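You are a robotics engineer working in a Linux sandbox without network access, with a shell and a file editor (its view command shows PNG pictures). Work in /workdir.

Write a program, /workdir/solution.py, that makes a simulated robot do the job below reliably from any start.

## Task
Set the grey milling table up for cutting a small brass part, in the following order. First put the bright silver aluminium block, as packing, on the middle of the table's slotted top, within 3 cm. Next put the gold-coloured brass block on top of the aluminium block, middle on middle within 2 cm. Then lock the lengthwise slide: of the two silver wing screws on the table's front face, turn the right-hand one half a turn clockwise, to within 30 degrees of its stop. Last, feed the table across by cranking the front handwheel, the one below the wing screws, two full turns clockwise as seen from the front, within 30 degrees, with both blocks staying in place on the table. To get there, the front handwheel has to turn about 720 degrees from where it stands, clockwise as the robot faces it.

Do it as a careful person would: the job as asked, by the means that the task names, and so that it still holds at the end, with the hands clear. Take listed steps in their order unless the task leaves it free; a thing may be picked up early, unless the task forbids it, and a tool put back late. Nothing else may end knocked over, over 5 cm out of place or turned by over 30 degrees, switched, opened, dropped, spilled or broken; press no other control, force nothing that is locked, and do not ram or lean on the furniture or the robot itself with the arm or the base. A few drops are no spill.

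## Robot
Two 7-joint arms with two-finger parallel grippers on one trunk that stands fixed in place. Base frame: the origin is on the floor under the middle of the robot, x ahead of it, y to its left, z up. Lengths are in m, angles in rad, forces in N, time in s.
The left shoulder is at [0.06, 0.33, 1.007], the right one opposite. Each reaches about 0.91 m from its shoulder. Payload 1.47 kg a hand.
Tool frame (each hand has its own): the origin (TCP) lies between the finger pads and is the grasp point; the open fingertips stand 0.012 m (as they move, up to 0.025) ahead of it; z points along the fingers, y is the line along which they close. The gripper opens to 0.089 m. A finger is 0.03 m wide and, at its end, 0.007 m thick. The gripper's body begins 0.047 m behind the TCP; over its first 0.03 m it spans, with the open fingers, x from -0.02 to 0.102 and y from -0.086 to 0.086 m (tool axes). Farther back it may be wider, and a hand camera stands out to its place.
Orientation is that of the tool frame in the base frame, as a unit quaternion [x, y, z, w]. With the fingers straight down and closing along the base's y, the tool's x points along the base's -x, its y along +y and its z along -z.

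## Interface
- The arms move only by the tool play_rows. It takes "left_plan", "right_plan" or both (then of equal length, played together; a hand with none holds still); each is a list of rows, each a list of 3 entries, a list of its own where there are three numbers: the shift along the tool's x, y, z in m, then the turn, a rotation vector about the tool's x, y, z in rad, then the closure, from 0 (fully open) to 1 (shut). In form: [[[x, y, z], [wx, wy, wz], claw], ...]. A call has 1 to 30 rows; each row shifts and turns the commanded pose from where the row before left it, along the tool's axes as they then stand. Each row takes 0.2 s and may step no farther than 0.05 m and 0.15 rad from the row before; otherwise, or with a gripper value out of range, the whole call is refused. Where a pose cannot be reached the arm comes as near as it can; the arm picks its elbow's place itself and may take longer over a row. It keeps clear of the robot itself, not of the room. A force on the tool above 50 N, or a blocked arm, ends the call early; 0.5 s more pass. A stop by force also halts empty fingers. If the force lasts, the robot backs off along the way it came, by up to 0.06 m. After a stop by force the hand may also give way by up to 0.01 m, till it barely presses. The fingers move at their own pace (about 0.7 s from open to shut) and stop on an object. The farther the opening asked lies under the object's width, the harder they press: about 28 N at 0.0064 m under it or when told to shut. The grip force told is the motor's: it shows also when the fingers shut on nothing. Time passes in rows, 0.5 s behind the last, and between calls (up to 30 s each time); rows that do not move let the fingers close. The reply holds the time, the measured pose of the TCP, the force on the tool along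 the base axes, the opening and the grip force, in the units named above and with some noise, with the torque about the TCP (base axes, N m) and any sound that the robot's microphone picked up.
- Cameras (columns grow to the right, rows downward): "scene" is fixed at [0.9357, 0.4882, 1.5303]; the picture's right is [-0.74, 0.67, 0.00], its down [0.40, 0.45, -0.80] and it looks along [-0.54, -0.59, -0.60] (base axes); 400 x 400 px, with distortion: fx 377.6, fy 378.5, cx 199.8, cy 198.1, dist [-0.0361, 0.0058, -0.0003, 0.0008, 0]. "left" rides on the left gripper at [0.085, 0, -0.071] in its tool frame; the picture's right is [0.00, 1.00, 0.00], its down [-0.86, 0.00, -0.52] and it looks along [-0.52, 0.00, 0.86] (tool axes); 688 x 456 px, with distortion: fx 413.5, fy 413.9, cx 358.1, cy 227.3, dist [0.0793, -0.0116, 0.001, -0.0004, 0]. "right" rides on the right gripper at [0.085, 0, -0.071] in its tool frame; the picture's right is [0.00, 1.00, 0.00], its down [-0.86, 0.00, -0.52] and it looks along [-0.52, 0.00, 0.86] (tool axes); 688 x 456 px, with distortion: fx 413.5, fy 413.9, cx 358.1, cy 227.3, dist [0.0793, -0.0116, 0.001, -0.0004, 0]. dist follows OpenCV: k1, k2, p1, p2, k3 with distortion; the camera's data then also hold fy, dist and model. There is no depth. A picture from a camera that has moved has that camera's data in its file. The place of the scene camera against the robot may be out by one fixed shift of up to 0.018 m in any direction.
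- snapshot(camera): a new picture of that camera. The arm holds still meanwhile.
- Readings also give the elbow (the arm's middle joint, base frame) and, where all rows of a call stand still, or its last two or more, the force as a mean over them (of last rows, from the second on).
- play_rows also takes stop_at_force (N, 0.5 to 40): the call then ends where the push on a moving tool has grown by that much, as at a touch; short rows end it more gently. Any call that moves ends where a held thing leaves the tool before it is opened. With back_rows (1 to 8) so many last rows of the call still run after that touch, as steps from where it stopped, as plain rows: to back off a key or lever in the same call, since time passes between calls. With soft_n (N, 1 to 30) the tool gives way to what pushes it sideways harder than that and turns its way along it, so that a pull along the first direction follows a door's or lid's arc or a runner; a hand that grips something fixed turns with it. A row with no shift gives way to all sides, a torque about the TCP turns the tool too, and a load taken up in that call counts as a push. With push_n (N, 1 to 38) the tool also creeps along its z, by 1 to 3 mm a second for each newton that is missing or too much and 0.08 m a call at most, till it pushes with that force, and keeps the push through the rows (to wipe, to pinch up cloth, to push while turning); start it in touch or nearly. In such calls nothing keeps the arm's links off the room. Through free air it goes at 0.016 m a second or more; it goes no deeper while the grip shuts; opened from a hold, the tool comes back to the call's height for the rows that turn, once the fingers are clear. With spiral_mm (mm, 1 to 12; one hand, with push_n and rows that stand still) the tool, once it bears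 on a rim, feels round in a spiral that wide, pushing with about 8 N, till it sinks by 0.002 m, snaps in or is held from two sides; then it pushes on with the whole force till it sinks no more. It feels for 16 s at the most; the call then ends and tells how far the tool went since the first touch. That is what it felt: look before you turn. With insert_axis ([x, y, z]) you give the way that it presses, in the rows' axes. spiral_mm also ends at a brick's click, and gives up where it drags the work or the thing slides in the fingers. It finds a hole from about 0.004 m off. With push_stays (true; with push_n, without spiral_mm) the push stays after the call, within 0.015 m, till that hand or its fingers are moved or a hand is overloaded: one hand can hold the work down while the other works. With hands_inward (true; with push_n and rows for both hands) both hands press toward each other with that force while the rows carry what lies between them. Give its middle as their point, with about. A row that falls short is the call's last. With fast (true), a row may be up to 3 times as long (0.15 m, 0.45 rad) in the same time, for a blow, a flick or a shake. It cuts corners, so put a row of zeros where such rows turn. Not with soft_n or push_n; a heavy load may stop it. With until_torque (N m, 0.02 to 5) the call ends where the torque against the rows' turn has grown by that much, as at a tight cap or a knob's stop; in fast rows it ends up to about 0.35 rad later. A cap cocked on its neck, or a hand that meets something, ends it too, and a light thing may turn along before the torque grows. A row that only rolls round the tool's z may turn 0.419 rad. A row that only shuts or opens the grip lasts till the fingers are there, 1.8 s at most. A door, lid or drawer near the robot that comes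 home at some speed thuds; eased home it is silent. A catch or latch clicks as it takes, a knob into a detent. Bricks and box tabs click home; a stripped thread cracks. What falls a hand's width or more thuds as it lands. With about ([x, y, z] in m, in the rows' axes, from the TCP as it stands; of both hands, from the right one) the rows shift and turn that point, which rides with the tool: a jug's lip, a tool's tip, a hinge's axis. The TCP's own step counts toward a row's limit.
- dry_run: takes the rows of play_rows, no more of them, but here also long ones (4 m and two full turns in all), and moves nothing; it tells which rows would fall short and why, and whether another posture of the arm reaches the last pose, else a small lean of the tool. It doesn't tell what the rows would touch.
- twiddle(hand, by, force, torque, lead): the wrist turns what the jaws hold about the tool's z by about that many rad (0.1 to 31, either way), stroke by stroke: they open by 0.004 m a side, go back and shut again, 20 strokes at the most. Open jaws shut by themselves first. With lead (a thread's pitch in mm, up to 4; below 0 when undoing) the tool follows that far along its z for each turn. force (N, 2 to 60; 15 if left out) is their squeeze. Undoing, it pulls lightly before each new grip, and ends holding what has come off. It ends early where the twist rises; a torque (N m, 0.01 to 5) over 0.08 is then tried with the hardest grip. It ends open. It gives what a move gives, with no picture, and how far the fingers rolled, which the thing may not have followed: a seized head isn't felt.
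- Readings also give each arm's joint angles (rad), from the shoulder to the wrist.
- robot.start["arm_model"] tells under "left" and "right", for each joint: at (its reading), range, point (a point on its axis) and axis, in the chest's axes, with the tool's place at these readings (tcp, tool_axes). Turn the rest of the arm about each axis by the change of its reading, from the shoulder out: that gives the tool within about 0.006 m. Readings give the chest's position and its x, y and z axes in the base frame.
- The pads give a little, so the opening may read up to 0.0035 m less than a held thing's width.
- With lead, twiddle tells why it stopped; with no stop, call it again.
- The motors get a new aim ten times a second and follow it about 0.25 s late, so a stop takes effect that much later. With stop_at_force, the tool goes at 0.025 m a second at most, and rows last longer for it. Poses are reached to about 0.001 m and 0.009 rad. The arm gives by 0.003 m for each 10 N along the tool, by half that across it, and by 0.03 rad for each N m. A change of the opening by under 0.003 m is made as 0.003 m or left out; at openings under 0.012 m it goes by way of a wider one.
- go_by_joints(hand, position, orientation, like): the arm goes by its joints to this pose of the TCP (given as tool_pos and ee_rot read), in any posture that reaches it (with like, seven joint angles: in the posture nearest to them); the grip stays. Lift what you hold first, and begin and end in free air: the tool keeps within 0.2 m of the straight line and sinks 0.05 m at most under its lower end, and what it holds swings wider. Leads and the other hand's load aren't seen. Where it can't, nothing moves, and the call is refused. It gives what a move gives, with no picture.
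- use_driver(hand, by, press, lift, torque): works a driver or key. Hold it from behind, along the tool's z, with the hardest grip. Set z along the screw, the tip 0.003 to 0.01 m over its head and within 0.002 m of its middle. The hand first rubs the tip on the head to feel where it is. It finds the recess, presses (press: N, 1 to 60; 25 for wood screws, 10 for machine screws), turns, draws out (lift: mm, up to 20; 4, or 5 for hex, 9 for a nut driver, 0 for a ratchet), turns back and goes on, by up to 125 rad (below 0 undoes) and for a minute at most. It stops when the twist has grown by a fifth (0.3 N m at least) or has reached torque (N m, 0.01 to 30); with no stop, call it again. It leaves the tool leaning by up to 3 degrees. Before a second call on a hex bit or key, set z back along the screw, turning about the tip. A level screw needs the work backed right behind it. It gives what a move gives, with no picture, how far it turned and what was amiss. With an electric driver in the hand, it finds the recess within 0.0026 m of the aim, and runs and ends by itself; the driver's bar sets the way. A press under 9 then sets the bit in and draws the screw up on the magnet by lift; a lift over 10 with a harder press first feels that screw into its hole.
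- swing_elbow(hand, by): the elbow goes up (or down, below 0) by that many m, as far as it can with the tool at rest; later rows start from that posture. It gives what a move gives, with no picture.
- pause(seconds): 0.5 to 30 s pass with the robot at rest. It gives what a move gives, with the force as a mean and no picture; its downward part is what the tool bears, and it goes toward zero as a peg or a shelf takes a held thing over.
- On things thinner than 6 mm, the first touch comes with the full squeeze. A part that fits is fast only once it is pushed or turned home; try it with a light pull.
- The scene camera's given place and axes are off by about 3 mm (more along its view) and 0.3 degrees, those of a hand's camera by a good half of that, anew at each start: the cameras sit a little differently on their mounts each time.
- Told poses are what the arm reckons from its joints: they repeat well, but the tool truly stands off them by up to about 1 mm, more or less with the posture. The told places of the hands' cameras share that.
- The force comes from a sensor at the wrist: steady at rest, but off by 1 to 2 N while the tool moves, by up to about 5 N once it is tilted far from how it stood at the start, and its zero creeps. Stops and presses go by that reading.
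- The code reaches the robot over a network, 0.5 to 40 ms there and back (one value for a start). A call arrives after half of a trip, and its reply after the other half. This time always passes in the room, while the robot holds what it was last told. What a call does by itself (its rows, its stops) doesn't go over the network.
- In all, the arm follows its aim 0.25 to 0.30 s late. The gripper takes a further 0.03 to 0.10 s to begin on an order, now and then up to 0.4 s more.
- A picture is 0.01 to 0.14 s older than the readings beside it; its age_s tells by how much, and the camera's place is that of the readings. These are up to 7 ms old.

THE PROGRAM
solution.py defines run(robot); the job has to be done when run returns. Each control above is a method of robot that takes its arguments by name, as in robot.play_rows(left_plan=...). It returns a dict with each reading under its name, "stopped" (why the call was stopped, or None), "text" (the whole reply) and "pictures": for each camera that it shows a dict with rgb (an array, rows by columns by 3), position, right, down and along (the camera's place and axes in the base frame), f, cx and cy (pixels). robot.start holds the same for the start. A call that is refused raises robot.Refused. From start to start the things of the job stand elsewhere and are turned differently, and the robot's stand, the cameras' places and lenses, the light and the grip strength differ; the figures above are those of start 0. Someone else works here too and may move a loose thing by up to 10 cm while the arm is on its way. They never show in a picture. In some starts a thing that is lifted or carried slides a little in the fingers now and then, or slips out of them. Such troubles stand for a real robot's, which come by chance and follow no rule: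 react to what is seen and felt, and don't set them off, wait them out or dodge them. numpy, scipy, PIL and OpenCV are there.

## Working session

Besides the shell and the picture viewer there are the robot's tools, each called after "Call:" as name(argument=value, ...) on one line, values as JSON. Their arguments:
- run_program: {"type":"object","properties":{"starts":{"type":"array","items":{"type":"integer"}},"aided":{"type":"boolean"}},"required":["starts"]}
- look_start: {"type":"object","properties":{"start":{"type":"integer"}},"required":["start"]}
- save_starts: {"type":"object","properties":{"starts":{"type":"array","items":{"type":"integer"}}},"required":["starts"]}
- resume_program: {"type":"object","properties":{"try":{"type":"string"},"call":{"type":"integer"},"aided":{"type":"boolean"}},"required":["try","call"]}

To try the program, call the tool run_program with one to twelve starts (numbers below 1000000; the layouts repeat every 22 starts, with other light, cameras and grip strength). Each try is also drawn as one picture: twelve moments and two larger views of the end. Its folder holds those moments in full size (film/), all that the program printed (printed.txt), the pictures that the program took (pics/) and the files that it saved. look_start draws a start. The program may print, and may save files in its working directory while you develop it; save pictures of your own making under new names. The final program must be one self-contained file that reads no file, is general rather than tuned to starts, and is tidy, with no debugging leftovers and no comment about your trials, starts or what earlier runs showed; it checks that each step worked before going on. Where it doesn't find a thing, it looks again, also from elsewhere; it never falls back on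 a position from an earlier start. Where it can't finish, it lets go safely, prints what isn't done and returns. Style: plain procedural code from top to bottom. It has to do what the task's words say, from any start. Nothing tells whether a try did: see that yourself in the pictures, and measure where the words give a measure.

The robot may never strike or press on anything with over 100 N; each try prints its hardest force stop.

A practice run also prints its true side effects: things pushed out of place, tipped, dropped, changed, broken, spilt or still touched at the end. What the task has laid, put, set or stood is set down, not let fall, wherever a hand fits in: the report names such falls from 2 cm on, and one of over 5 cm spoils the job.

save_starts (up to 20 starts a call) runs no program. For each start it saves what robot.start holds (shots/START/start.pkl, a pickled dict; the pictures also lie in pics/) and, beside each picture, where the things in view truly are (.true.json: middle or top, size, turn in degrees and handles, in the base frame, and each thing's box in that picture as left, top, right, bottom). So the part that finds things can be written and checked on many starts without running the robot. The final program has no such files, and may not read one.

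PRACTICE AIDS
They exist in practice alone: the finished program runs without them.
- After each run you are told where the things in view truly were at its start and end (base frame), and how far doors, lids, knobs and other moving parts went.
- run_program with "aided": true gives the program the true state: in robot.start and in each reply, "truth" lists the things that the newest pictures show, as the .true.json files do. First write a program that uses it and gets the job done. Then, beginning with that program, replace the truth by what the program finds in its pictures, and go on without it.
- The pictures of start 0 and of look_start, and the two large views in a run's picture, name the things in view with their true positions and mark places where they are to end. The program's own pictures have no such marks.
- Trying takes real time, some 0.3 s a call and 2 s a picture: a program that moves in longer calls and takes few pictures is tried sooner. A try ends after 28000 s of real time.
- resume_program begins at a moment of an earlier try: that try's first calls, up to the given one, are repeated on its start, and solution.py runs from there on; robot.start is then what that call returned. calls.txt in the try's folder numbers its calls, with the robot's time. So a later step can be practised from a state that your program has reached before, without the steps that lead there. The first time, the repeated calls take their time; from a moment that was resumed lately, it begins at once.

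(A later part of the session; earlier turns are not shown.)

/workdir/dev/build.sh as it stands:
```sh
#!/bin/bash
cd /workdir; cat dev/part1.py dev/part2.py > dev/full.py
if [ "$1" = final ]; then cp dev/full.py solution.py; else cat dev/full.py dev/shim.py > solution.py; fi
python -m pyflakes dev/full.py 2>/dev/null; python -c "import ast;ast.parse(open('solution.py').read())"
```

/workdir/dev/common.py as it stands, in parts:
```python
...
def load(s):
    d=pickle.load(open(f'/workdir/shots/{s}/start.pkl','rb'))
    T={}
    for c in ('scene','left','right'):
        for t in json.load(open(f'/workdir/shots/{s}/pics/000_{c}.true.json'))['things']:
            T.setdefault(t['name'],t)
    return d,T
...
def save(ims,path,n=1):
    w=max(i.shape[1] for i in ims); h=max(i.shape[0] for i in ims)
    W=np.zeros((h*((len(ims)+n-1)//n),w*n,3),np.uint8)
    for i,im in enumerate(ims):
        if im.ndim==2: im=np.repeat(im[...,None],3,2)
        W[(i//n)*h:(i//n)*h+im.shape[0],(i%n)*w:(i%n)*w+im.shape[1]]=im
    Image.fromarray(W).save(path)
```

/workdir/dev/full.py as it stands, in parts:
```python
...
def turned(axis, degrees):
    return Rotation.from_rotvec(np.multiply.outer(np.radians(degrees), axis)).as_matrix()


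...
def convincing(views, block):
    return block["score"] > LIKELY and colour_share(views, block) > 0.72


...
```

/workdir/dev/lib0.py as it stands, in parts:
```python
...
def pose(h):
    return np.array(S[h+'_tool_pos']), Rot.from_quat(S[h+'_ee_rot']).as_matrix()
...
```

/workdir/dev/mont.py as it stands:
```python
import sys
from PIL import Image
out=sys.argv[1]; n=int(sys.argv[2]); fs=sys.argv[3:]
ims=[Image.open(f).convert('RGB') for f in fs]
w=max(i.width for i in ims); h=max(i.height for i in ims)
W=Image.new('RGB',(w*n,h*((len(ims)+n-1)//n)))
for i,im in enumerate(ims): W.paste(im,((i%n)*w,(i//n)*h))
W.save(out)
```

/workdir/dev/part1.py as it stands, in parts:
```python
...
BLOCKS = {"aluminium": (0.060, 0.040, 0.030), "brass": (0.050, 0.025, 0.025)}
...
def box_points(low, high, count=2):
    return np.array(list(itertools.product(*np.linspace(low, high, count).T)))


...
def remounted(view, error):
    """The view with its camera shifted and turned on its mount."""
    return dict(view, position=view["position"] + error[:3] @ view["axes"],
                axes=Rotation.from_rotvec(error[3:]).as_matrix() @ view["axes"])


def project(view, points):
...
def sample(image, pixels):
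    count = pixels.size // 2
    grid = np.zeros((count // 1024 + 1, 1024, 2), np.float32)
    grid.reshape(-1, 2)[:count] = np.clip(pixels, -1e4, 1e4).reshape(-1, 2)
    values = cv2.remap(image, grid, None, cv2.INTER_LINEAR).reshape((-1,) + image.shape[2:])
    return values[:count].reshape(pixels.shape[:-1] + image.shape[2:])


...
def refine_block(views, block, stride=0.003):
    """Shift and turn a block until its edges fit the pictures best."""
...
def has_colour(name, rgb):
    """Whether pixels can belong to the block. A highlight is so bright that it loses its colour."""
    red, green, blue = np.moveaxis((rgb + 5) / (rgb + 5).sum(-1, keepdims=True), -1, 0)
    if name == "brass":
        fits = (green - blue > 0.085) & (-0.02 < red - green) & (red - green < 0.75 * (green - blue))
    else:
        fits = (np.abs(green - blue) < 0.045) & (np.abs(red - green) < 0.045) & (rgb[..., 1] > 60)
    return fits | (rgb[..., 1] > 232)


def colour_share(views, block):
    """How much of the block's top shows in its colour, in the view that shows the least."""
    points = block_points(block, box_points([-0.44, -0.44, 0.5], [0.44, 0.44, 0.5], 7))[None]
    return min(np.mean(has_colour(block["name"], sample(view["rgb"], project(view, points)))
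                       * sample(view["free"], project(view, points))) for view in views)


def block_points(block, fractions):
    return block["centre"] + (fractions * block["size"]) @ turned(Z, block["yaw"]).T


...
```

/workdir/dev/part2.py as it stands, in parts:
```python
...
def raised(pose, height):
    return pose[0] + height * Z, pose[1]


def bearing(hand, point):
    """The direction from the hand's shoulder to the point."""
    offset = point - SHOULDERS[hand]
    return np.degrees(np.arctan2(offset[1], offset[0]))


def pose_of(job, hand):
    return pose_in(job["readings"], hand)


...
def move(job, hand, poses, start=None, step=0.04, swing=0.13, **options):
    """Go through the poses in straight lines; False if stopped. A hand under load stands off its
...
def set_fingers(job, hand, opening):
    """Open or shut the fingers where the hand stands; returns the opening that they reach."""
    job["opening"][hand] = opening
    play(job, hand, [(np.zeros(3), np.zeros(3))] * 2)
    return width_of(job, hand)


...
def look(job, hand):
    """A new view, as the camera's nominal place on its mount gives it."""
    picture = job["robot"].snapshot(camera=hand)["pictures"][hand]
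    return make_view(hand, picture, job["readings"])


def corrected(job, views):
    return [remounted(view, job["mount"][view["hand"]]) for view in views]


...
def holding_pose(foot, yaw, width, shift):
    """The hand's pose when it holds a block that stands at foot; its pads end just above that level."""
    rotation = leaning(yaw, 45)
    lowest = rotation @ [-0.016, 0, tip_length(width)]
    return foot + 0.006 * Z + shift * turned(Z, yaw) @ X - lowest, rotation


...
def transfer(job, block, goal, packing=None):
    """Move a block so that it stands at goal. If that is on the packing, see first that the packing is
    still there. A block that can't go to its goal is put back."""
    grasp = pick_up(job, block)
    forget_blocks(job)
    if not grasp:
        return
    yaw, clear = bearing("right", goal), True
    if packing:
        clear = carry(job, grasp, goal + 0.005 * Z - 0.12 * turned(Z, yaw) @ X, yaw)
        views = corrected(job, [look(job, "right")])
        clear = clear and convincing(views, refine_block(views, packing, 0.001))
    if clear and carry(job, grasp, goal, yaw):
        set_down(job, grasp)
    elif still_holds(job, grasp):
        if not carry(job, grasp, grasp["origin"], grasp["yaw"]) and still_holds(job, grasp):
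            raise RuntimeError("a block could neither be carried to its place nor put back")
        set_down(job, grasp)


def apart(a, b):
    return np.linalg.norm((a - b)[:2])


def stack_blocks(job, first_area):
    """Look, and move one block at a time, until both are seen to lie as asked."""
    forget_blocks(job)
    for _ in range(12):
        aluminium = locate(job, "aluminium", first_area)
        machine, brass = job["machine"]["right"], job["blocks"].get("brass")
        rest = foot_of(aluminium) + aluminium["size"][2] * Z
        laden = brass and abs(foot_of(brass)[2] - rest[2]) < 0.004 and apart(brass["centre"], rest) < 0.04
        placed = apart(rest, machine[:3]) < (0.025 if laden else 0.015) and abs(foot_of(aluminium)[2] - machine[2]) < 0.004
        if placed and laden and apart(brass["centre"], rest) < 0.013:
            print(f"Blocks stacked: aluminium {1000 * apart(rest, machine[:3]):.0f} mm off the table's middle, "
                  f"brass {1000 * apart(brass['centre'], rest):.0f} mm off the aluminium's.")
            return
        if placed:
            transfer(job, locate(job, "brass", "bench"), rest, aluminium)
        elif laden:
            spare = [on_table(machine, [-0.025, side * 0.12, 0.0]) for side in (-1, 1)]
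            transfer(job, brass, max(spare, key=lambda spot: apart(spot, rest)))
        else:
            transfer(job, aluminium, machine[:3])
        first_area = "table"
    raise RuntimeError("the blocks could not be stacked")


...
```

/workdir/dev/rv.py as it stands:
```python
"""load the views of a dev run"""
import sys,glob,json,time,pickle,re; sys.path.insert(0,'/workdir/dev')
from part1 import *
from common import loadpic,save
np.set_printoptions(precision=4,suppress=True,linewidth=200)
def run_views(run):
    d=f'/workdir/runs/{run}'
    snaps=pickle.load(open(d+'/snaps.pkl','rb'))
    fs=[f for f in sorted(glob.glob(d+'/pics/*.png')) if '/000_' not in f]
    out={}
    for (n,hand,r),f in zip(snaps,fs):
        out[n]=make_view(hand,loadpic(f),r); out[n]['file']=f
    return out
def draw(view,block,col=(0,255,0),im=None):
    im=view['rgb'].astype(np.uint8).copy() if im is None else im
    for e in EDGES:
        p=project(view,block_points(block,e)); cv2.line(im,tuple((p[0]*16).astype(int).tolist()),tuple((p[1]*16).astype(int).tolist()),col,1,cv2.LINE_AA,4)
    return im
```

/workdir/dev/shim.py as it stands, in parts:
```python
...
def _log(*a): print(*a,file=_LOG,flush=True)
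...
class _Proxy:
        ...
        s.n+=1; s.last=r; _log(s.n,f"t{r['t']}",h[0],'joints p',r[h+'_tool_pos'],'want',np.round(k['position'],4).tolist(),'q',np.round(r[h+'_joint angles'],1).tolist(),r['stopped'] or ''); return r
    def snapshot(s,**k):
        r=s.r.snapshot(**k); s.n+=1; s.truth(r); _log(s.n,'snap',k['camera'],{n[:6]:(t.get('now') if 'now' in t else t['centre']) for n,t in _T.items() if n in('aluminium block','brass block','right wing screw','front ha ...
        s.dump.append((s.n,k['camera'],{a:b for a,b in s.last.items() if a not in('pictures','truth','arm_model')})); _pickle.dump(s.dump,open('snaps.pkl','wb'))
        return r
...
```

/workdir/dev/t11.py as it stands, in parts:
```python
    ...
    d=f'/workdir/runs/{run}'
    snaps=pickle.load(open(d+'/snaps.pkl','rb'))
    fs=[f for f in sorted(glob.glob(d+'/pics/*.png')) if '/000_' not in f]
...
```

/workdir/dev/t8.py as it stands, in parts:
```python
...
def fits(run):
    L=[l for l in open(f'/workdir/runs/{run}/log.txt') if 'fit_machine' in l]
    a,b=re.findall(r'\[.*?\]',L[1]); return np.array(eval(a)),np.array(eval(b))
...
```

```bash
cd /workdir && grep -E 'find_block|follow_block|find_packing' runs/017_start101/log.txt | cut -c1-200; grep -E 'find_block|follow_block|find_packing' runs/017_start105/log.txt | cut -c1-200; cat > dev/t12.py <<'E'
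from t8 import *
run=sys.argv[1]; V=run_views(run); M,e=fits(run)
vs=[remounted(V[k],e) for k in (10,12)]
b={'name':'brass','centre':np.array(eval(sys.argv[2])),'yaw':float(sys.argv[3]),'size':np.array(BLOCKS['brass'])}
ims=[]
for v in vs:
    r=refine_block([v],b); print(r['centre'],r['yaw'],r['score'],colour_share([v],r))
r=refine_block(vs,b); print(r['centre'],r['yaw'],r['score'],colour_share(vs,r))
for v in vs:
    im=draw(v,r); c=project(v,r['centre']).astype(int)
    for I in (v['rgb'].astype(np.uint8),im):
        ims.append(cv2.resize(I[max(c[1]-55,0):c[1]+55,max(c[0]-70,0):c[0]+70],None,fx=3,fy=3,interpolation=cv2.INTER_CUBIC))
save(ims,f'/workdir/view/{run}.png',2)
E
```

```text
  > find_block ['brass'] None (4.5s)
  > find_block ['aluminium'] aluminium [0.5258, -0.1624, 0.8927] yaw 108 h 0.03 sc 0.79 (1.3s)
  > follow_block  aluminium [0.5255, -0.1622, 0.8927] yaw 108 h 0.03 sc 0.79 (0.4s)
  > find_block ['brass'] None (0.8s)
  > find_block ['aluminium'] aluminium [0.7134, 0.0482, 1.0246] yaw 120 h 0.03 sc 0.76 (1.5s)
  > find_block ['brass'] brass [0.5012, -0.0553, 0.8901] yaw 8 h 0.025 sc 0.66 (1.4s)
  > follow_block  brass [0.5015, -0.0553, 0.8901] yaw 0 h 0.025 sc 0.80 (0.4s)
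  > follow_block  brass [0.5017, -0.0551, 0.8901] yaw 0 h 0.025 sc 0.79 (0.3s)
  > find_block ['brass'] brass [0.712, 0.048, 1.0519] yaw 30 h 0.025 sc 0.70 (0.9s)
  > find_packing  aluminium [0.7136, 0.0483, 1.0244] yaw 120 h 0.03 sc 0.88 (1.5s)
  > find_block ['brass'] brass [0.7182, 0.0479, 1.0519] yaw 30 h 0.025 sc 0.70 (1.1s)
  > find_packing  aluminium [0.7196, 0.0482, 1.0244] yaw 120 h 0.03 sc 0.89 (2.1s)
  > find_block ['brass'] brass [0.5517, -0.0219, 0.8904] yaw 172 h 0.025 sc 0.62 (5.2s)
  > find_block ['aluminium'] aluminium [0.5493, -0.0976, 0.8929] yaw 30 h 0.03 sc 0.87 (1.5s)
  > follow_block  aluminium [0.5483, -0.0978, 0.8929] yaw 30 h 0.03 sc 0.86 (0.5s)
  > find_block ['brass'] None (0.9s)
  > find_block ['aluminium'] aluminium [0.7604, 0.0981, 1.0247] yaw 32 h 0.03 sc 0.76 (1.5s)
  > find_block ['brass'] brass [0.5511, -0.0193, 0.8902] yaw 8 h 0.025 sc 0.63 (1.3s)
  > follow_block  brass [0.5511, -0.0198, 0.8902] yaw -0 h 0.025 sc 0.82 (0.5s)
  > follow_block  brass [0.5514, -0.0196, 0.8902] yaw -0 h 0.025 sc 0.81 (0.5s)
  > find_block ['brass'] brass [0.7587, 0.0994, 1.0523] yaw 31 h 0.025 sc 0.69 (1.2s)
  > find_packing  aluminium [0.7615, 0.0986, 1.0248] yaw 31 h 0.03 sc 0.79 (2.2s)
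  > find_block ['brass'] brass [0.7648, 0.0989, 1.0537] yaw 31 h 0.025 sc 0.68 (1.0s)
  > find_packing  aluminium [0.7668, 0.0977, 1.0262] yaw 32 h 0.03 sc 0.77 (1.5s)
```

```bash
cd /workdir/dev && python t12.py 017_start101 [0.5015,-0.0553,0.8901] 0 && python t12.py 017_start105 [0.5511,-0.0198,0.8902] 0 && python mont.py ../view/m1.png 2 ../view/017_start101.png ../view/017_start105.png
```

```text
[ 0.5022 -0.0549  0.8901] -0.4680000000000001 0.7421249207249263 0.42857143
[ 0.5019 -0.0553  0.8901] 0.9 0.6971409385879027 0.85714287
[ 0.5022 -0.0553  0.8901] 0.0 0.7292719014846416 0.42857143
[ 0.5515 -0.0202  0.8902] 0.0 0.7563941449980077 0.71428573
[ 0.5519 -0.0202  0.8902] 0.43199999999999994 0.7238228788240163 0.877551
[ 0.5515 -0.0202  0.8902] 0.43199999999999994 0.752753201909348 0.6938776
```

View /workdir/view/m1.png

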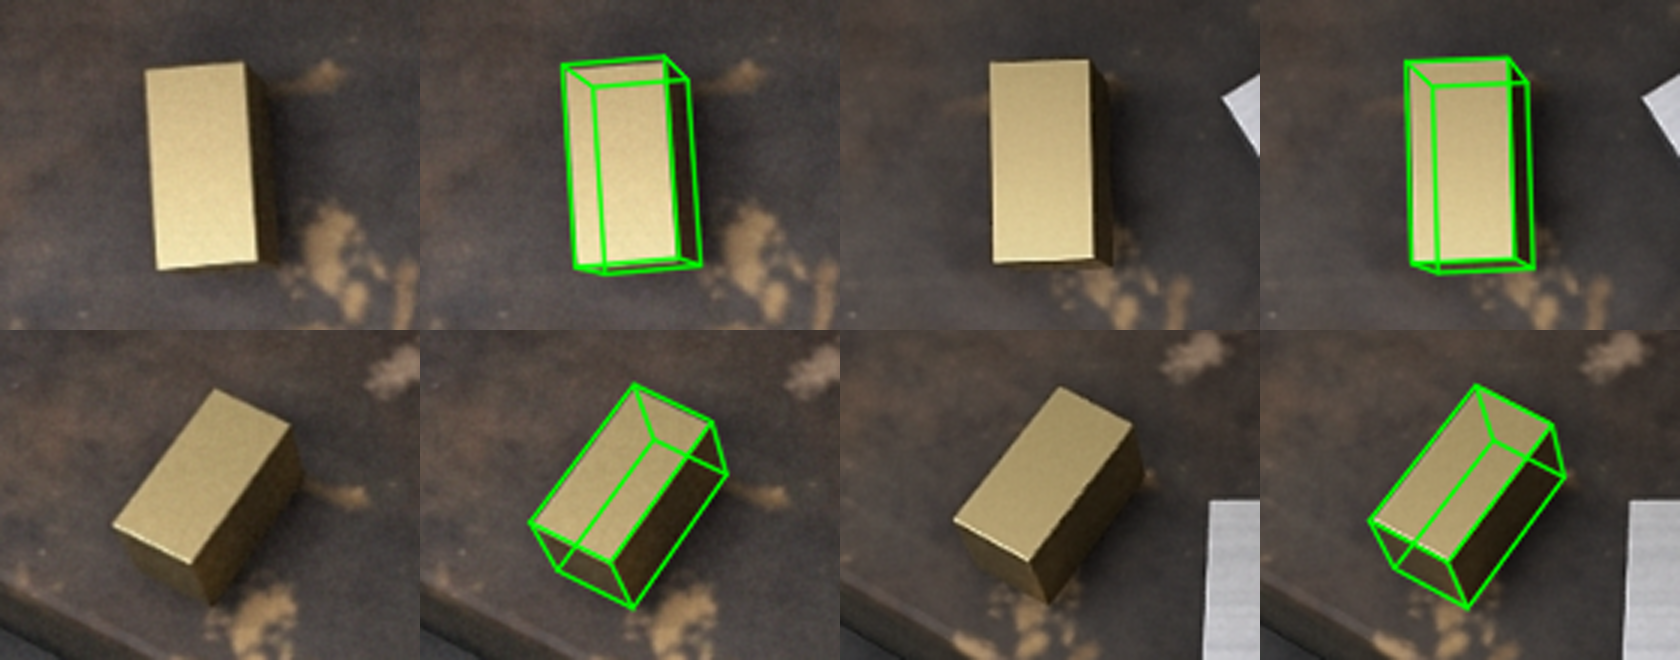

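```bash
cd /workdir/dev && cat > t13.py <<'E'
from t8 import *
import os
data={'brass':[], 'aluminium':[]}
for d in sorted(glob.glob('/workdir/runs/01[4-9]_*')+glob.glob('/workdir/runs/02*')):
    run=d.split('/')[-1]
    if not os.path.exists(d+'/snaps.pkl'): continue
    try: V=run_views(run); M,e=fits(run)
    except Exception as x: print(run,x); continue
    last=[]
    for l in open(d+'/log.txt'):
        m=re.match(r'(\d+) snap right',l)
        if m: last.append(int(m[1]))
        m=re.search(r'> (find_block|follow_block).*?(brass|aluminium) (\[[^\]]*\]) yaw (\S+) h (\S+) sc (\S+)',l)
        if m and float(m[6])>0.61:
            b={'name':m[2],'centre':np.array(eval(m[3])),'yaw':float(m[4]),'size':np.array(BLOCKS[m[2]])}
            for k in last[-(2 if m[1]=='find_block' else 1):]:
                if k not in V: continue
                v=remounted(V[k],e); r=refine_block([v],b)
                if r['score']<0.62: continue
                pts=block_points(r,box_points([-0.4,-0.4,0.5],[0.4,0.4,0.5],5))[::5]
                data[m[2]].append((run,k,sample(v['rgb'],project(v,pts))))
pickle.dump(data,open('colours.pkl','wb'))
im=np.full((700,1400,3),255,np.uint8)
for n,col in(('brass',(200,140,0)),('aluminium',(0,0,255))):
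    P=np.vstack([x[2] for x in data[n]]); N=(P+5)/(P+5).sum(1,keepdims=True)
    for p,q in zip(P,N):
        cv2.circle(im,(int(p[1]*2.6),int(500-2000*(q[1]-q[2]))),1,col,-1)
        cv2.circle(im,(int(1000+3000*(q[0]-q[1])),int(500-2000*(q[1]-q[2]))),1,col,-1)
for y in np.arange(-0.05,0.25,0.05): cv2.line(im,(0,int(500-2000*y)),(1400,int(500-2000*y)),(180,180,180)); cv2.putText(im,f'{y:.2f}',(0,int(500-2000*y)),0,0.5,(0,0,0))
for g in range(0,256,50): cv2.line(im,(int(g*2.6),0),(int(g*2.6),700),(180,180,180)); cv2.putText(im,str(g),(int(g*2.6),690),0,0.5,(0,0,0))
for x in np.arange(-0.05,0.11,0.05): cv2.line(im,(int(1000+3000*x),0),(int(1000+3000*x),700),(180,180,180)); cv2.putText(im,f'{x:.2f}',(int(1000+3000*x),690),0,0.5,(0,0,0))
save([im],'/workdir/view/col.png')
E
python t13.py
```

```text
(no output)
```

View /workdir/view/col.png

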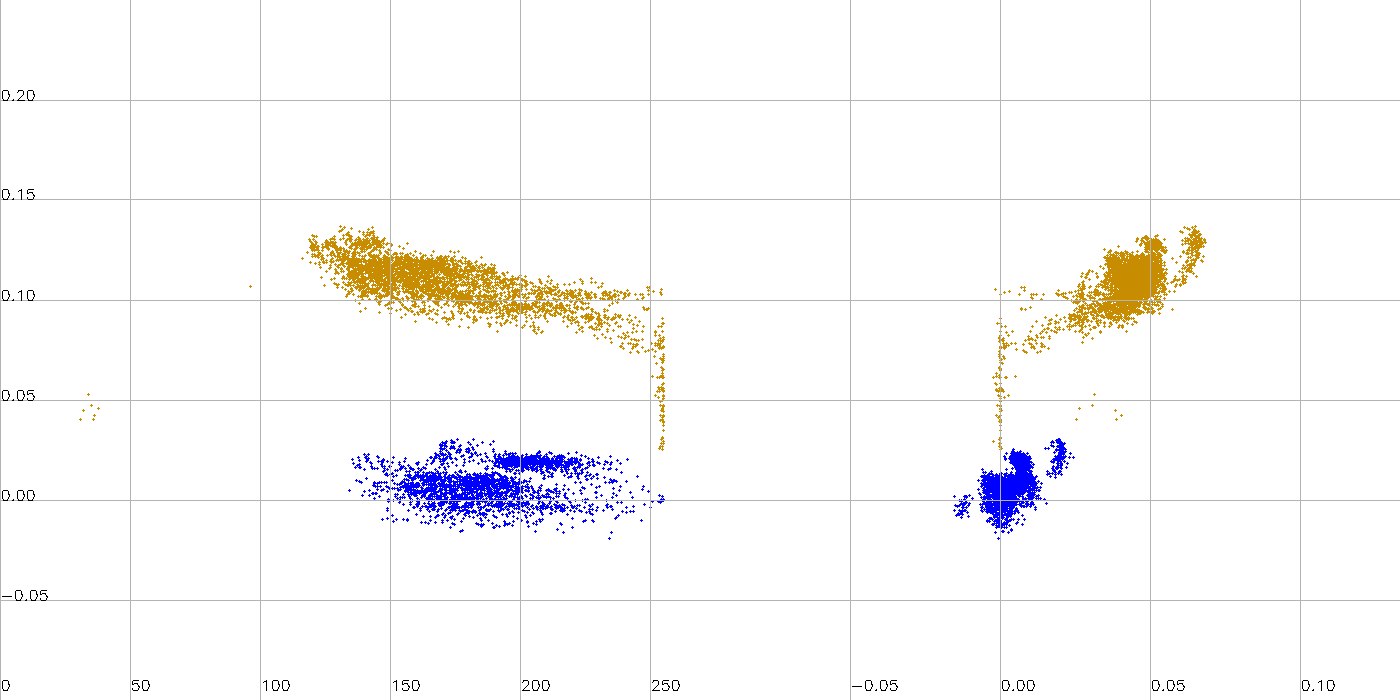

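```bash
cd /workdir/dev && python - <<'E'
import re
p=open('part1.py').read()
p=p.replace("fits = (green - blue > 0.085) & (-0.02 < red - green) & (red - green < 0.75 * (green - blue))\n    else:\n        fits = (np.abs(green - blue) < 0.045) & (np.abs(red - green) < 0.045) & (rgb[..., 1] > 60)\n    return fits | (rgb[..., 1] > 232)",
"fits = (green - blue > 0.06) & (-0.02 < red - green) & (red - green < 0.75 * (green - blue))\n    else:\n        fits = (np.abs(green - blue) < 0.05) & (np.abs(red - green) < 0.045)\n    return (fits & (rgb[..., 1] > 65)) | (rgb[..., 1] > 240)")
open('part1.py','w').write(p)
p=open('part2.py').read()
p=p.replace('''    """A new view, as the camera's nominal place on its mount gives it."""
''','''    """A new view, as the camera's nominal place on its mount gives it. A picture is older than its
    readings, so the arm has to come to rest first."""
    job["readings"] = job["robot"].pause(seconds=0.6)
''')
open('part2.py','w').write(p)
p=open('shim.py').read()
p=p.replace("    def snapshot(s,**k):","""    def pause(s,**k):
        r=s.r.pause(**k); s.n+=1; d=[np.round(1e3*np.linalg.norm(np.subtract(r[h+'_tool_pos'],s.last[h+'_tool_pos'])),1) for h in('left','right')]+[np.round(1e3*(Rotation.from_quat(r[h+'_ee_rot']).inv()*Rotation.from_quat(s.last[h+'_ee_rot'])).magnitude(),1) for h in('left','right')]
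        s.last=r; s.moved=[float(x) for x in d]; return r
    def snapshot(s,**k):""")
p=p.replace("if n in('aluminium block','brass block','right wing screw','front handwheel')} or '')","if n in('aluminium block','brass block','right wing screw','front handwheel')} or '','settled',s.moved,'age',r['pictures'][k['camera']].get('age_s'))")
open('shim.py','w').write(p)
E
./build.sh; grep -n "0.06) &" part1.py; grep -n "pause" ../solution.py
```

```text
365:        fits = (green - blue > 0.06) & (-0.02 < red - green) & (red - green < 0.75 * (green - blue))
603:    job["readings"] = job["robot"].pause(seconds=0.6)
1066:    def pause(s,**k):
1067:        r=s.r.pause(**k); s.n+=1; d=[np.round(1e3*np.linalg.norm(np.subtract(r[h+'_tool_pos'],s.last[h+'_tool_pos'])),1) for h in('left','right')]+[np.round(1e3*(Rotation.from_quat(r[h+'_ee_rot']).inv()*Rotation.from_quat(s.last[h+'_ee_rot'])).magnitude(),1) for h in('left','right')]
```

Call:
run_program(starts=[109,101])

```text
start 109: the program ran to its end; ended at 230 s after 136 calls; force stops 0; side effects: none; picture: runs/018_start109/film.png
truly, at the start (base frame, m): aluminium block middle [0.536, -0.183, 0.895], turned -123.0 degrees; slotted table top top [0.715, -0.003, 1.012], turned -90.0 degrees; brass block middle [0.524, -0.108, 0.892], turned -90.0 degrees; right wing screw middle [0.613, -0.041, 0.981], turned to 0.0 degrees (shut 0.0, open 180.0); front handwheel middle [0.547, 0.011, 0.946], turned to -0.1 degrees (shut 0.0, open 360.0); front handwheel grip middle [0.504, 0.042, 0.934], turned to 0.0 degrees (shut 0.0, open 360.0); left wing screw middle [0.614, 0.05, 0.981], turned to 0.0 degrees (shut 0.0, open 180.0); steel bush middle [0.51, -0.31, 0.895], turned -90.0 degrees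; nylon offcut middle [0.531, 0.342, 0.881], turned -65.0 degrees; flange nut middle [0.62, 0.298, 0.895], turned -70.0 degrees; digital caliper middle [0.561, 0.353, 0.884], turned -156.0 degrees; long bolt's clamp plate middle [0.63, 0.301, 0.898], slid to 0.0315 (shut 0.0, open 0.076); long clamp bolt middle [0.627, 0.3, 0.896], turned -70.0 degrees; flange nut middle [0.539, 0.4, 0.89], turned 77.0 degrees; slotted table middle [0.715, -0.011, 0.995], slid to -0.0 (shut -0.095, open 0.115); long board middle [0.637, -0.046, 0.897], turned -90.0 degrees
truly, at the end (base frame, m): aluminium block middle [0.719, -0.003, 1.027], turned -63.0 degrees; slotted table top top [0.72, -0.003, 1.012], turned -90.0 degrees; brass block middle [0.722, -0.003, 1.054], turned -64.0 degrees; right wing screw middle [0.619, -0.04, 0.981], turned to 165.4 degrees (shut 0.0, open 180.0); front handwheel middle [0.547, 0.012, 0.946], turned to 722.0 degrees (shut 0.0, open 360.0); small engine muffler middle [0.515, -0.532, 0.903], turned -118.0 degrees; steel bush middle [0.51, -0.31, 0.895], turned -90.0 degrees; digital caliper middle [0.561, 0.353, 0.884], turned -156.0 degrees; flange nut middle [0.62, 0.298, 0.895], turned -70.0 degrees; long bolt's clamp plate middle [0.629, 0.301, 0.897], slid to 0.0326 (shut 0.0, open 0.076); long clamp bolt middle [0.627, 0.3, 0.896], turned -70.0 degrees
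truly, parts that move: right wing screw turns from 0 (shut) to 180 (open) degrees: 0 at the start, 0 to 165.4 on the way, 165.4 at the end; front handwheel turns from 0 (shut) to 360 (open) degrees: -0.1 at the start, -0.1 to 722 on the way, 722 at the end; front handwheel grip turns from 0 (shut) to 360 (open) degrees: 0 at the start, 0 to 723.6 on the way, 723.6 at the end; left wing screw turns from 0 (shut) to 180 (open) degrees: 0 at the start, 0 to 0 on the way, 0 at the end; long bolt's clamp plate slides from 0 (shut) to 76 (open) mm: 31.5 at the start, 31.5 to 32.6 on the way, 32.6 at the end; slotted table slides from -95 (shut) to 115 (open) mm: -0 at the start, -0 to -0 on the way, -0 at the end; short bolt's clamp plate slides from 0 (shut) to 66 (open) mm: 11 at the start, 11 to 11 on the way, 11 at the end; caliper slider slides from 0 (shut) to 150 (open) mm: 0 at the start, 0 to 0 on the way, 0 at the end
Blocks stacked: aluminium 1 mm off the table's middle, brass 3 mm off the aluminium's.
Right wing screw turned by 168 degrees.
Front wheel turned by 723 degrees.
Blocks stacked: aluminium 1 mm off the table's middle, brass 3 mm off the aluminium's.

start 101: the program ran to its end; ended at 221 s after 135 calls; force stops 0; side effects: none; picture: runs/018_start101/film.png
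truly, at the start (base frame, m): aluminium block middle [0.526, -0.162, 0.895], turned -162.0 degrees; slotted table top top [0.715, 0.047, 1.012], turned -90.0 degrees; brass block middle [0.502, -0.055, 0.892], turned -90.0 degrees; right wing screw middle [0.614, 0.009, 0.981], turned to 0.0 degrees (shut 0.0, open 180.0); front handwheel middle [0.547, 0.061, 0.946], turned to -0.1 degrees (shut 0.0, open 360.0); front handwheel grip middle [0.504, 0.092, 0.934], turned to 0.0 degrees (shut 0.0, open 360.0); left wing screw middle [0.614, 0.1, 0.981], turned to 0.0 degrees (shut 0.0, open 180.0)
truly, at the end (base frame, m): aluminium block middle [0.719, 0.048, 1.027], turned -150.0 degrees; slotted table top top [0.721, 0.047, 1.012], turned -90.0 degrees; brass block middle [0.718, 0.048, 1.055], turned -60.0 degrees; right wing screw middle [0.619, 0.009, 0.981], turned to 165.4 degrees (shut 0.0, open 180.0); front handwheel middle [0.547, 0.061, 0.946], turned to 716.7 degrees (shut 0.0, open 360.0); small engine muffler middle [0.515, -0.482, 0.903], turned -118.0 degrees; flange nut middle [0.539, 0.45, 0.89], turned 77.0 degrees; short clamp bolt middle [0.542, 0.466, 0.891], turned 77.0 degrees; short bolt's clamp plate middle [0.56, 0.482, 0.892], slid to 0.011 (shut 0.0, open 0.066); digital caliper middle [0.561, 0.403, 0.884], turned -156.0 degrees; steel bush middle [0.51, -0.26, 0.895], turned -90.0 degrees; thread tape spool middle [0.8, 0.534, 1.175], turned -90.0 degrees; small plastic bag middle [0.606, 0.591, 0.883]
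truly, parts that move: right wing screw turns from 0 (shut) to 180 (open) degrees: 0 at the start, 0 to 165.4 on the way, 165.4 at the end; front handwheel turns from 0 (shut) to 360 (open) degrees: -0.1 at the start, -0.4 to 716.7 on the way, 716.7 at the end; front handwheel grip turns from 0 (shut) to 360 (open) degrees: 0 at the start, -0.6 to 716.5 on the way, 716.5 at the end; left wing screw turns from 0 (shut) to 180 (open) degrees: 0 at the start, 0 to 0 on the way, 0 at the end; short bolt's clamp plate slides from 0 (shut) to 66 (open) mm: 11 at the start, 11 to 11 on the way, 11 at the end; long bolt's clamp plate slides from 0 (shut) to 76 (open) mm: 31.5 at the start, 31.5 to 32.7 on the way, 32.7 at the end; caliper slider slides from 0 (shut) to 150 (open) mm: 0 at the start, 0 to 0 on the way, 0 at the end; end handwheel turns from 0 (shut) to 360 (open) degrees: 0 at the start, 0 to 0.1 on the way, 0.1 at the end
Blocks stacked: aluminium 2 mm off the table's middle, brass 1 mm off the aluminium's.
Right wing screw turned by 168 degrees.
Front wheel turned by 716 degrees.
Blocks stacked: aluminium 2 mm off the table's middle, brass 1 mm off the aluminium's.
```

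```bash
cd /workdir && python dev/sum.py 018; for d in runs/018_*; do echo $d; grep -E 'guess_machine|fit_machine' $d/log.txt; grep settled $d/log.txt | awk '{printf "%s:%s%s%s%s ", $1,$5,$6,$7,$8}'; echo; done
```

```text
018_start101 q6min 0.3 Fb.73 Fa.79 Ha.79 F- Fa.77 Fb.73 Hb.80 Ra.82 Fb.70 Pa.86 w170/0.86 w42/0.83 w158/0.81 c339/0.77 c335/0.77 Fb.71 Pa.87
018_start109 q6min 0.4 Fb.72 Fa.78 Ha.84 F- Fa.69 Fb.70 Hb.80 Ra.70 Fb.65 Pa.78 w170/0.85 w44/0.83 w158/0.79 c338/0.77 c341/0.77 Fb.66 Pa.79
runs/018_start101
  > guess_machine  [0.712, 0.048, 1.012, 0.0, 0.0, 0.0] (3.8s)
  > fit_machine  [0.7137, 0.0472, 1.0114, -0.1146, 0.0005, 0.0006] [-0.001, 0.0002, 0.0, 0.0012, -0.0005, 0.0018] 0.9391 (0.2s)
  > fit_machine  [0.7142, 0.0475, 1.0103, 0.0333, 0.0, 0.0003] [-0.0018, -0.0004, 0.0009, 0.0019, -0.002, 0.0032] 0.9113 (0.2s)
  > fit_machine  [0.714, 0.0475, 1.0104, 0.0439, -0.0001, 0.0003] [-0.0018, -0.0004, 0.0009, 0.0019, -0.002, 0.0032] 0.8644 (0.2s)
  > fit_machine  [0.7139, 0.0474, 1.0102, 0.0439, -0.0001, 0.0002] [-0.0018, -0.0004, 0.0009, 0.0019, -0.002, 0.0032] 0.8556 (0.1s)
  > fit_machine  [0.7153, 0.0467, 1.0114, -0.0986, 0.0001, -0.0009] [0.0029, 0.0008, -0.0003, 0.0038, -0.0003, -0.0012] 0.8923 (0.3s)
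  > fit_machine  [0.7153, 0.0466, 1.0114, -0.2735, -0.0, -0.0014] [0.0029, 0.0008, -0.0003, 0.0037, -0.0003, -0.0012] 0.9111 (0.2s)
  > fit_machine  [0.7148, 0.0465, 1.0116, -0.2605, 0.0002, -0.0014] [0.0029, 0.0008, -0.0003, 0.0038, -0.0002, -0.0012] 0.9093 (0.2s)
  > fit_machine  [0.7201, 0.0474, 1.0103, 0.0508, -0.0061, 0.0004] [-0.0018, -0.0004, 0.0009, 0.0019, -0.002, 0.0032] 0.8485 (0.2s)
5:[0.0,0.5,0.0,2.0] 8:[0.2,0.3,0.0,1.8] 11:[0.1,0.3,0.0,3.4] 14:[0.1,0.5,0.0,2.8] 17:[0.2,0.2,0.0,3.3] 23:[0.0,0.3,0.0,0.0] 33:[0.2,1.3,0.0,2.7] 36:[0.0,0.5,0.0,3.4] 39:[0.1,0.3,0.0,0.0] 42:[0.2,0.1,0.0,3.1] 48:[0.1,0.2,0.0,2.0] 53:[0.0,0.5,0.0,0.0] 61:[0.1,0.9,0.0,2.0] 64:[0.0,0.2,0.0,0.0] 69:[0.2,0.1,0.0,0.0] 72:[0.1,0.1,0.0,2.6] 75:[0.2,0.1,2.0,0.0] 85:[0.4,0.1,0.0,0.0] 88:[0.6,0.1,0.0,2.6] 100:[1.0,0.5,0.0,2.0] 103:[1.0,0.1,3.2,2.6] 106:[0.4,0.3,2.8,2.6] 109:[0.3,0.2,0.0,2.6] 124:[0.5,0.3,1.9,2.6] 127:[0.2,0.1,3.4,2.6] 131:[0.0,1.0,1.9,4.5] 134:[0.2,0.3,0.0,2.5] 
runs/018_start109
  > guess_machine  [0.708, 0.0, 1.02, 0.0, 0.0, 0.0] (3.3s)
  > fit_machine  [0.7132, -0.0043, 1.0131, 0.0437, 0.0004, 0.0009] [0.0022, 0.0004, -0.0, 0.004, -0.001, 0.0002] 0.9303 (0.1s)
  > fit_machine  [0.7129, -0.0051, 1.0145, -0.1854, 0.0001, 0.0005] [0.002, 0.0008, -0.0012, 0.0031, -0.002, -0.0036] 0.9184 (0.4s)
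  > fit_machine  [0.7128, -0.0047, 1.0149, -0.1999, -0.0001, 0.0003] [0.002, 0.0008, -0.0012, 0.0031, -0.002, -0.0036] 0.8668 (0.2s)
  > fit_machine  [0.7128, -0.0046, 1.0139, -0.13, -0.0002, 0.0005] [0.002, 0.0008, -0.0012, 0.0031, -0.002, -0.0036] 0.8432 (0.1s)
  > fit_machine  [0.7147, -0.0026, 1.0119, -0.0877, 0.0001, 0.0002] [-0.0005, 0.0001, 0.0028, 0.0005, 0.0, -0.0014] 0.8842 (0.3s)
  > fit_machine  [0.7149, -0.0026, 1.0118, -0.1483, 0.0, 0.0001] [-0.0005, 0.0001, 0.0028, 0.0005, 0.0, -0.0014] 0.9254 (0.2s)
  > fit_machine  [0.7149, -0.0024, 1.0117, -0.2101, -0.0001, -0.0] [-0.0005, 0.0001, 0.0028, 0.0005, 0.0, -0.0014] 0.9167 (0.1s)
  > fit_machine  [0.7189, -0.0049, 1.0134, -0.216, -0.0061, 0.0004] [0.0021, 0.0008, -0.0012, 0.0031, -0.002, -0.0036] 0.8612 (0.2s)
5:[0.2,0.5,0.0,0.0] 8:[0.4,0.9,3.3,4.0] 11:[0.1,1.6,0.0,4.0] 14:[0.1,0.5,0.0,2.0] 17:[0.1,0.1,0.0,2.7] 23:[0.0,0.1,0.0,0.0] 33:[0.1,0.6,0.0,2.8] 36:[0.0,0.2,0.0,0.0] 39:[0.1,0.4,0.0,2.8] 42:[0.1,0.2,0.0,2.8] 48:[0.1,0.1,0.0,1.8] 53:[0.1,0.5,0.0,0.0] 61:[0.1,0.4,0.0,0.0] 64:[0.1,0.0,0.0,4.3] 69:[0.5,0.1,1.9,2.7] 72:[0.5,0.1,2.8,0.0] 75:[0.5,0.0,3.2,0.0] 86:[0.1,0.1,3.5,1.9] 89:[0.8,0.2,3.2,0.0] 101:[0.6,0.2,0.0,0.0] 104:[0.5,0.0,2.0,0.0] 107:[0.4,0.1,3.7,0.0] 110:[0.2,0.1,2.8,0.0] 125:[0.5,0.1,3.9,0.0] 128:[0.6,0.1,2.0,0.0] 132:[0.0,0.1,0.0,0.0] 135:[0.0,0.3,0.0,0.0] 
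```

```bash
cd /workdir/dev && python - <<'E'
p=open('part2.py').read()
old=p[p.index("    yaw, clear = bearing(\"right\", goal), True"):p.index("    if clear and carry(job, grasp, goal, yaw):")]
new='''    yaw, clear = bearing("right", goal), True
    if packing:
        yaw += 25
        clear = carry(job, grasp, goal + 0.005 * Z - 0.11 * turned(Z, yaw) @ X, yaw)
        views = corrected(job, [look(job, "right")])
        clear = clear and convincing(views, refine_block(views, packing, 0.001))
'''
p=p.replace(old,new)
p=p.replace('''        elif laden:
            spare''','''        elif laden or (brass and apart(brass["centre"], machine[:3]) < 0.07):
            spare''')
open('part2.py','w').write(p)
E
cat > inject.py <<'E'


# ---- injected faults (development only)
_SC=SCENARIOS
_state={}
_carry=carry; _set_down=set_down; _find=find_block; _transfer=transfer
def _drop(job):
    _log('  ** DROP at',pose_of(job,'right')[0]); set_fingers(job,'right',0.085); job['robot'].pause(seconds=1.0); set_fingers(job,'right',0.0)
def transfer(job,block,goal,packing=None):
    _state['name']=block['name']; k=block['name'][0]
    for s in list(_state['todo']):
        if s[0]==k and s[1]=='off':
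            _state['todo'].remove(s); goal=goal+np.array(s[2]); _log('  ** OFF',s); break
        if s[0]==k and s[1]=='fake':
            _state['todo'].remove(s); block=dict(block,centre=block['centre']+np.array(s[2])); _log('  ** FAKE',s); break
        if s[0]==k and s[1]=='packing' and packing:
            _state['todo'].remove(s); packing=dict(packing,centre=packing['centre']+np.array(s[2])); _log('  ** PACKING',s); break
    return _transfer(job,block,goal,packing)
def carry(job,grasp,foot,yaw):
    k=_state['name'][0]
    for s in list(_state['todo']):
        if s[0]==k and s[1]=='lift':
            _state['todo'].remove(s); move(job,'right',[raised(pose_of(job,'right'),s[2])],step=0.025); _drop(job); break
        if s[0]==k and s[1]=='way':
            _state['todo'].remove(s); here=pose_of(job,'right'); pose=holding_pose(foot+0.03*Z,yaw,grasp['width'],grasp['shift'])
            h=max(pose[0][2],job['machine']['right'][2]+0.07); up=raised(here,h-here[0][2])
            move(job,'right',[up,(up[0]+s[2]*(raised(pose,h-pose[0][2])[0]-up[0]),pose[1])],step=0.025); _drop(job); break
    return _carry(job,grasp,foot,yaw)
def lock_slide(job,v): pass
def feed_across(job): pass
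_run2=run
def run(robot):
    key=json.dumps(np.round(robot.start['left_tool_pos'],3).tolist())
    _state['todo']=list(_SC.get(key,[])); _log('SCENARIO',key,_state['todo']); _run2(robot)
import json
E
cat > mkinj.py <<'E'
import sys,json,pickle,numpy as np
sc=eval(sys.argv[1]); out={}
for s,v in sc.items():
    d=pickle.load(open(f'/workdir/shots/{s}/start.pkl','rb'))
    out[json.dumps(np.round(d['left_tool_pos'],3).tolist())]=v
assert len(out)==len(sc)
open('/workdir/solution.py','w').write(open('/workdir/dev/full.py').read()+open('/workdir/dev/shim.py').read()+open('/workdir/dev/inject.py').read().replace('SCENARIOS',repr(out)))
E
./build.sh && python mkinj.py "{20:[('a','lift',0.04),('b','lift',0.15)],21:[('a','lift',0.17),('b','off',[0.0,0.017,0])],22:[('a','off',[0.02,-0.06,0]),('b','packing',[0.04,0.02,0]),('b','fake',[0.0,-0.06,0])],23:[('a','way',0.75),('b','way',1.0)],24:[('a','way',0.35),('b','way',0.4)]}"; tail -5 ../solution.py
```

```text
_run2=run
def run(robot):
    key=json.dumps(np.round(robot.start['left_tool_pos'],3).tolist())
    _state['todo']=list(_SC.get(key,[])); _log('SCENARIO',key,_state['todo']); _run2(robot)
import json
```

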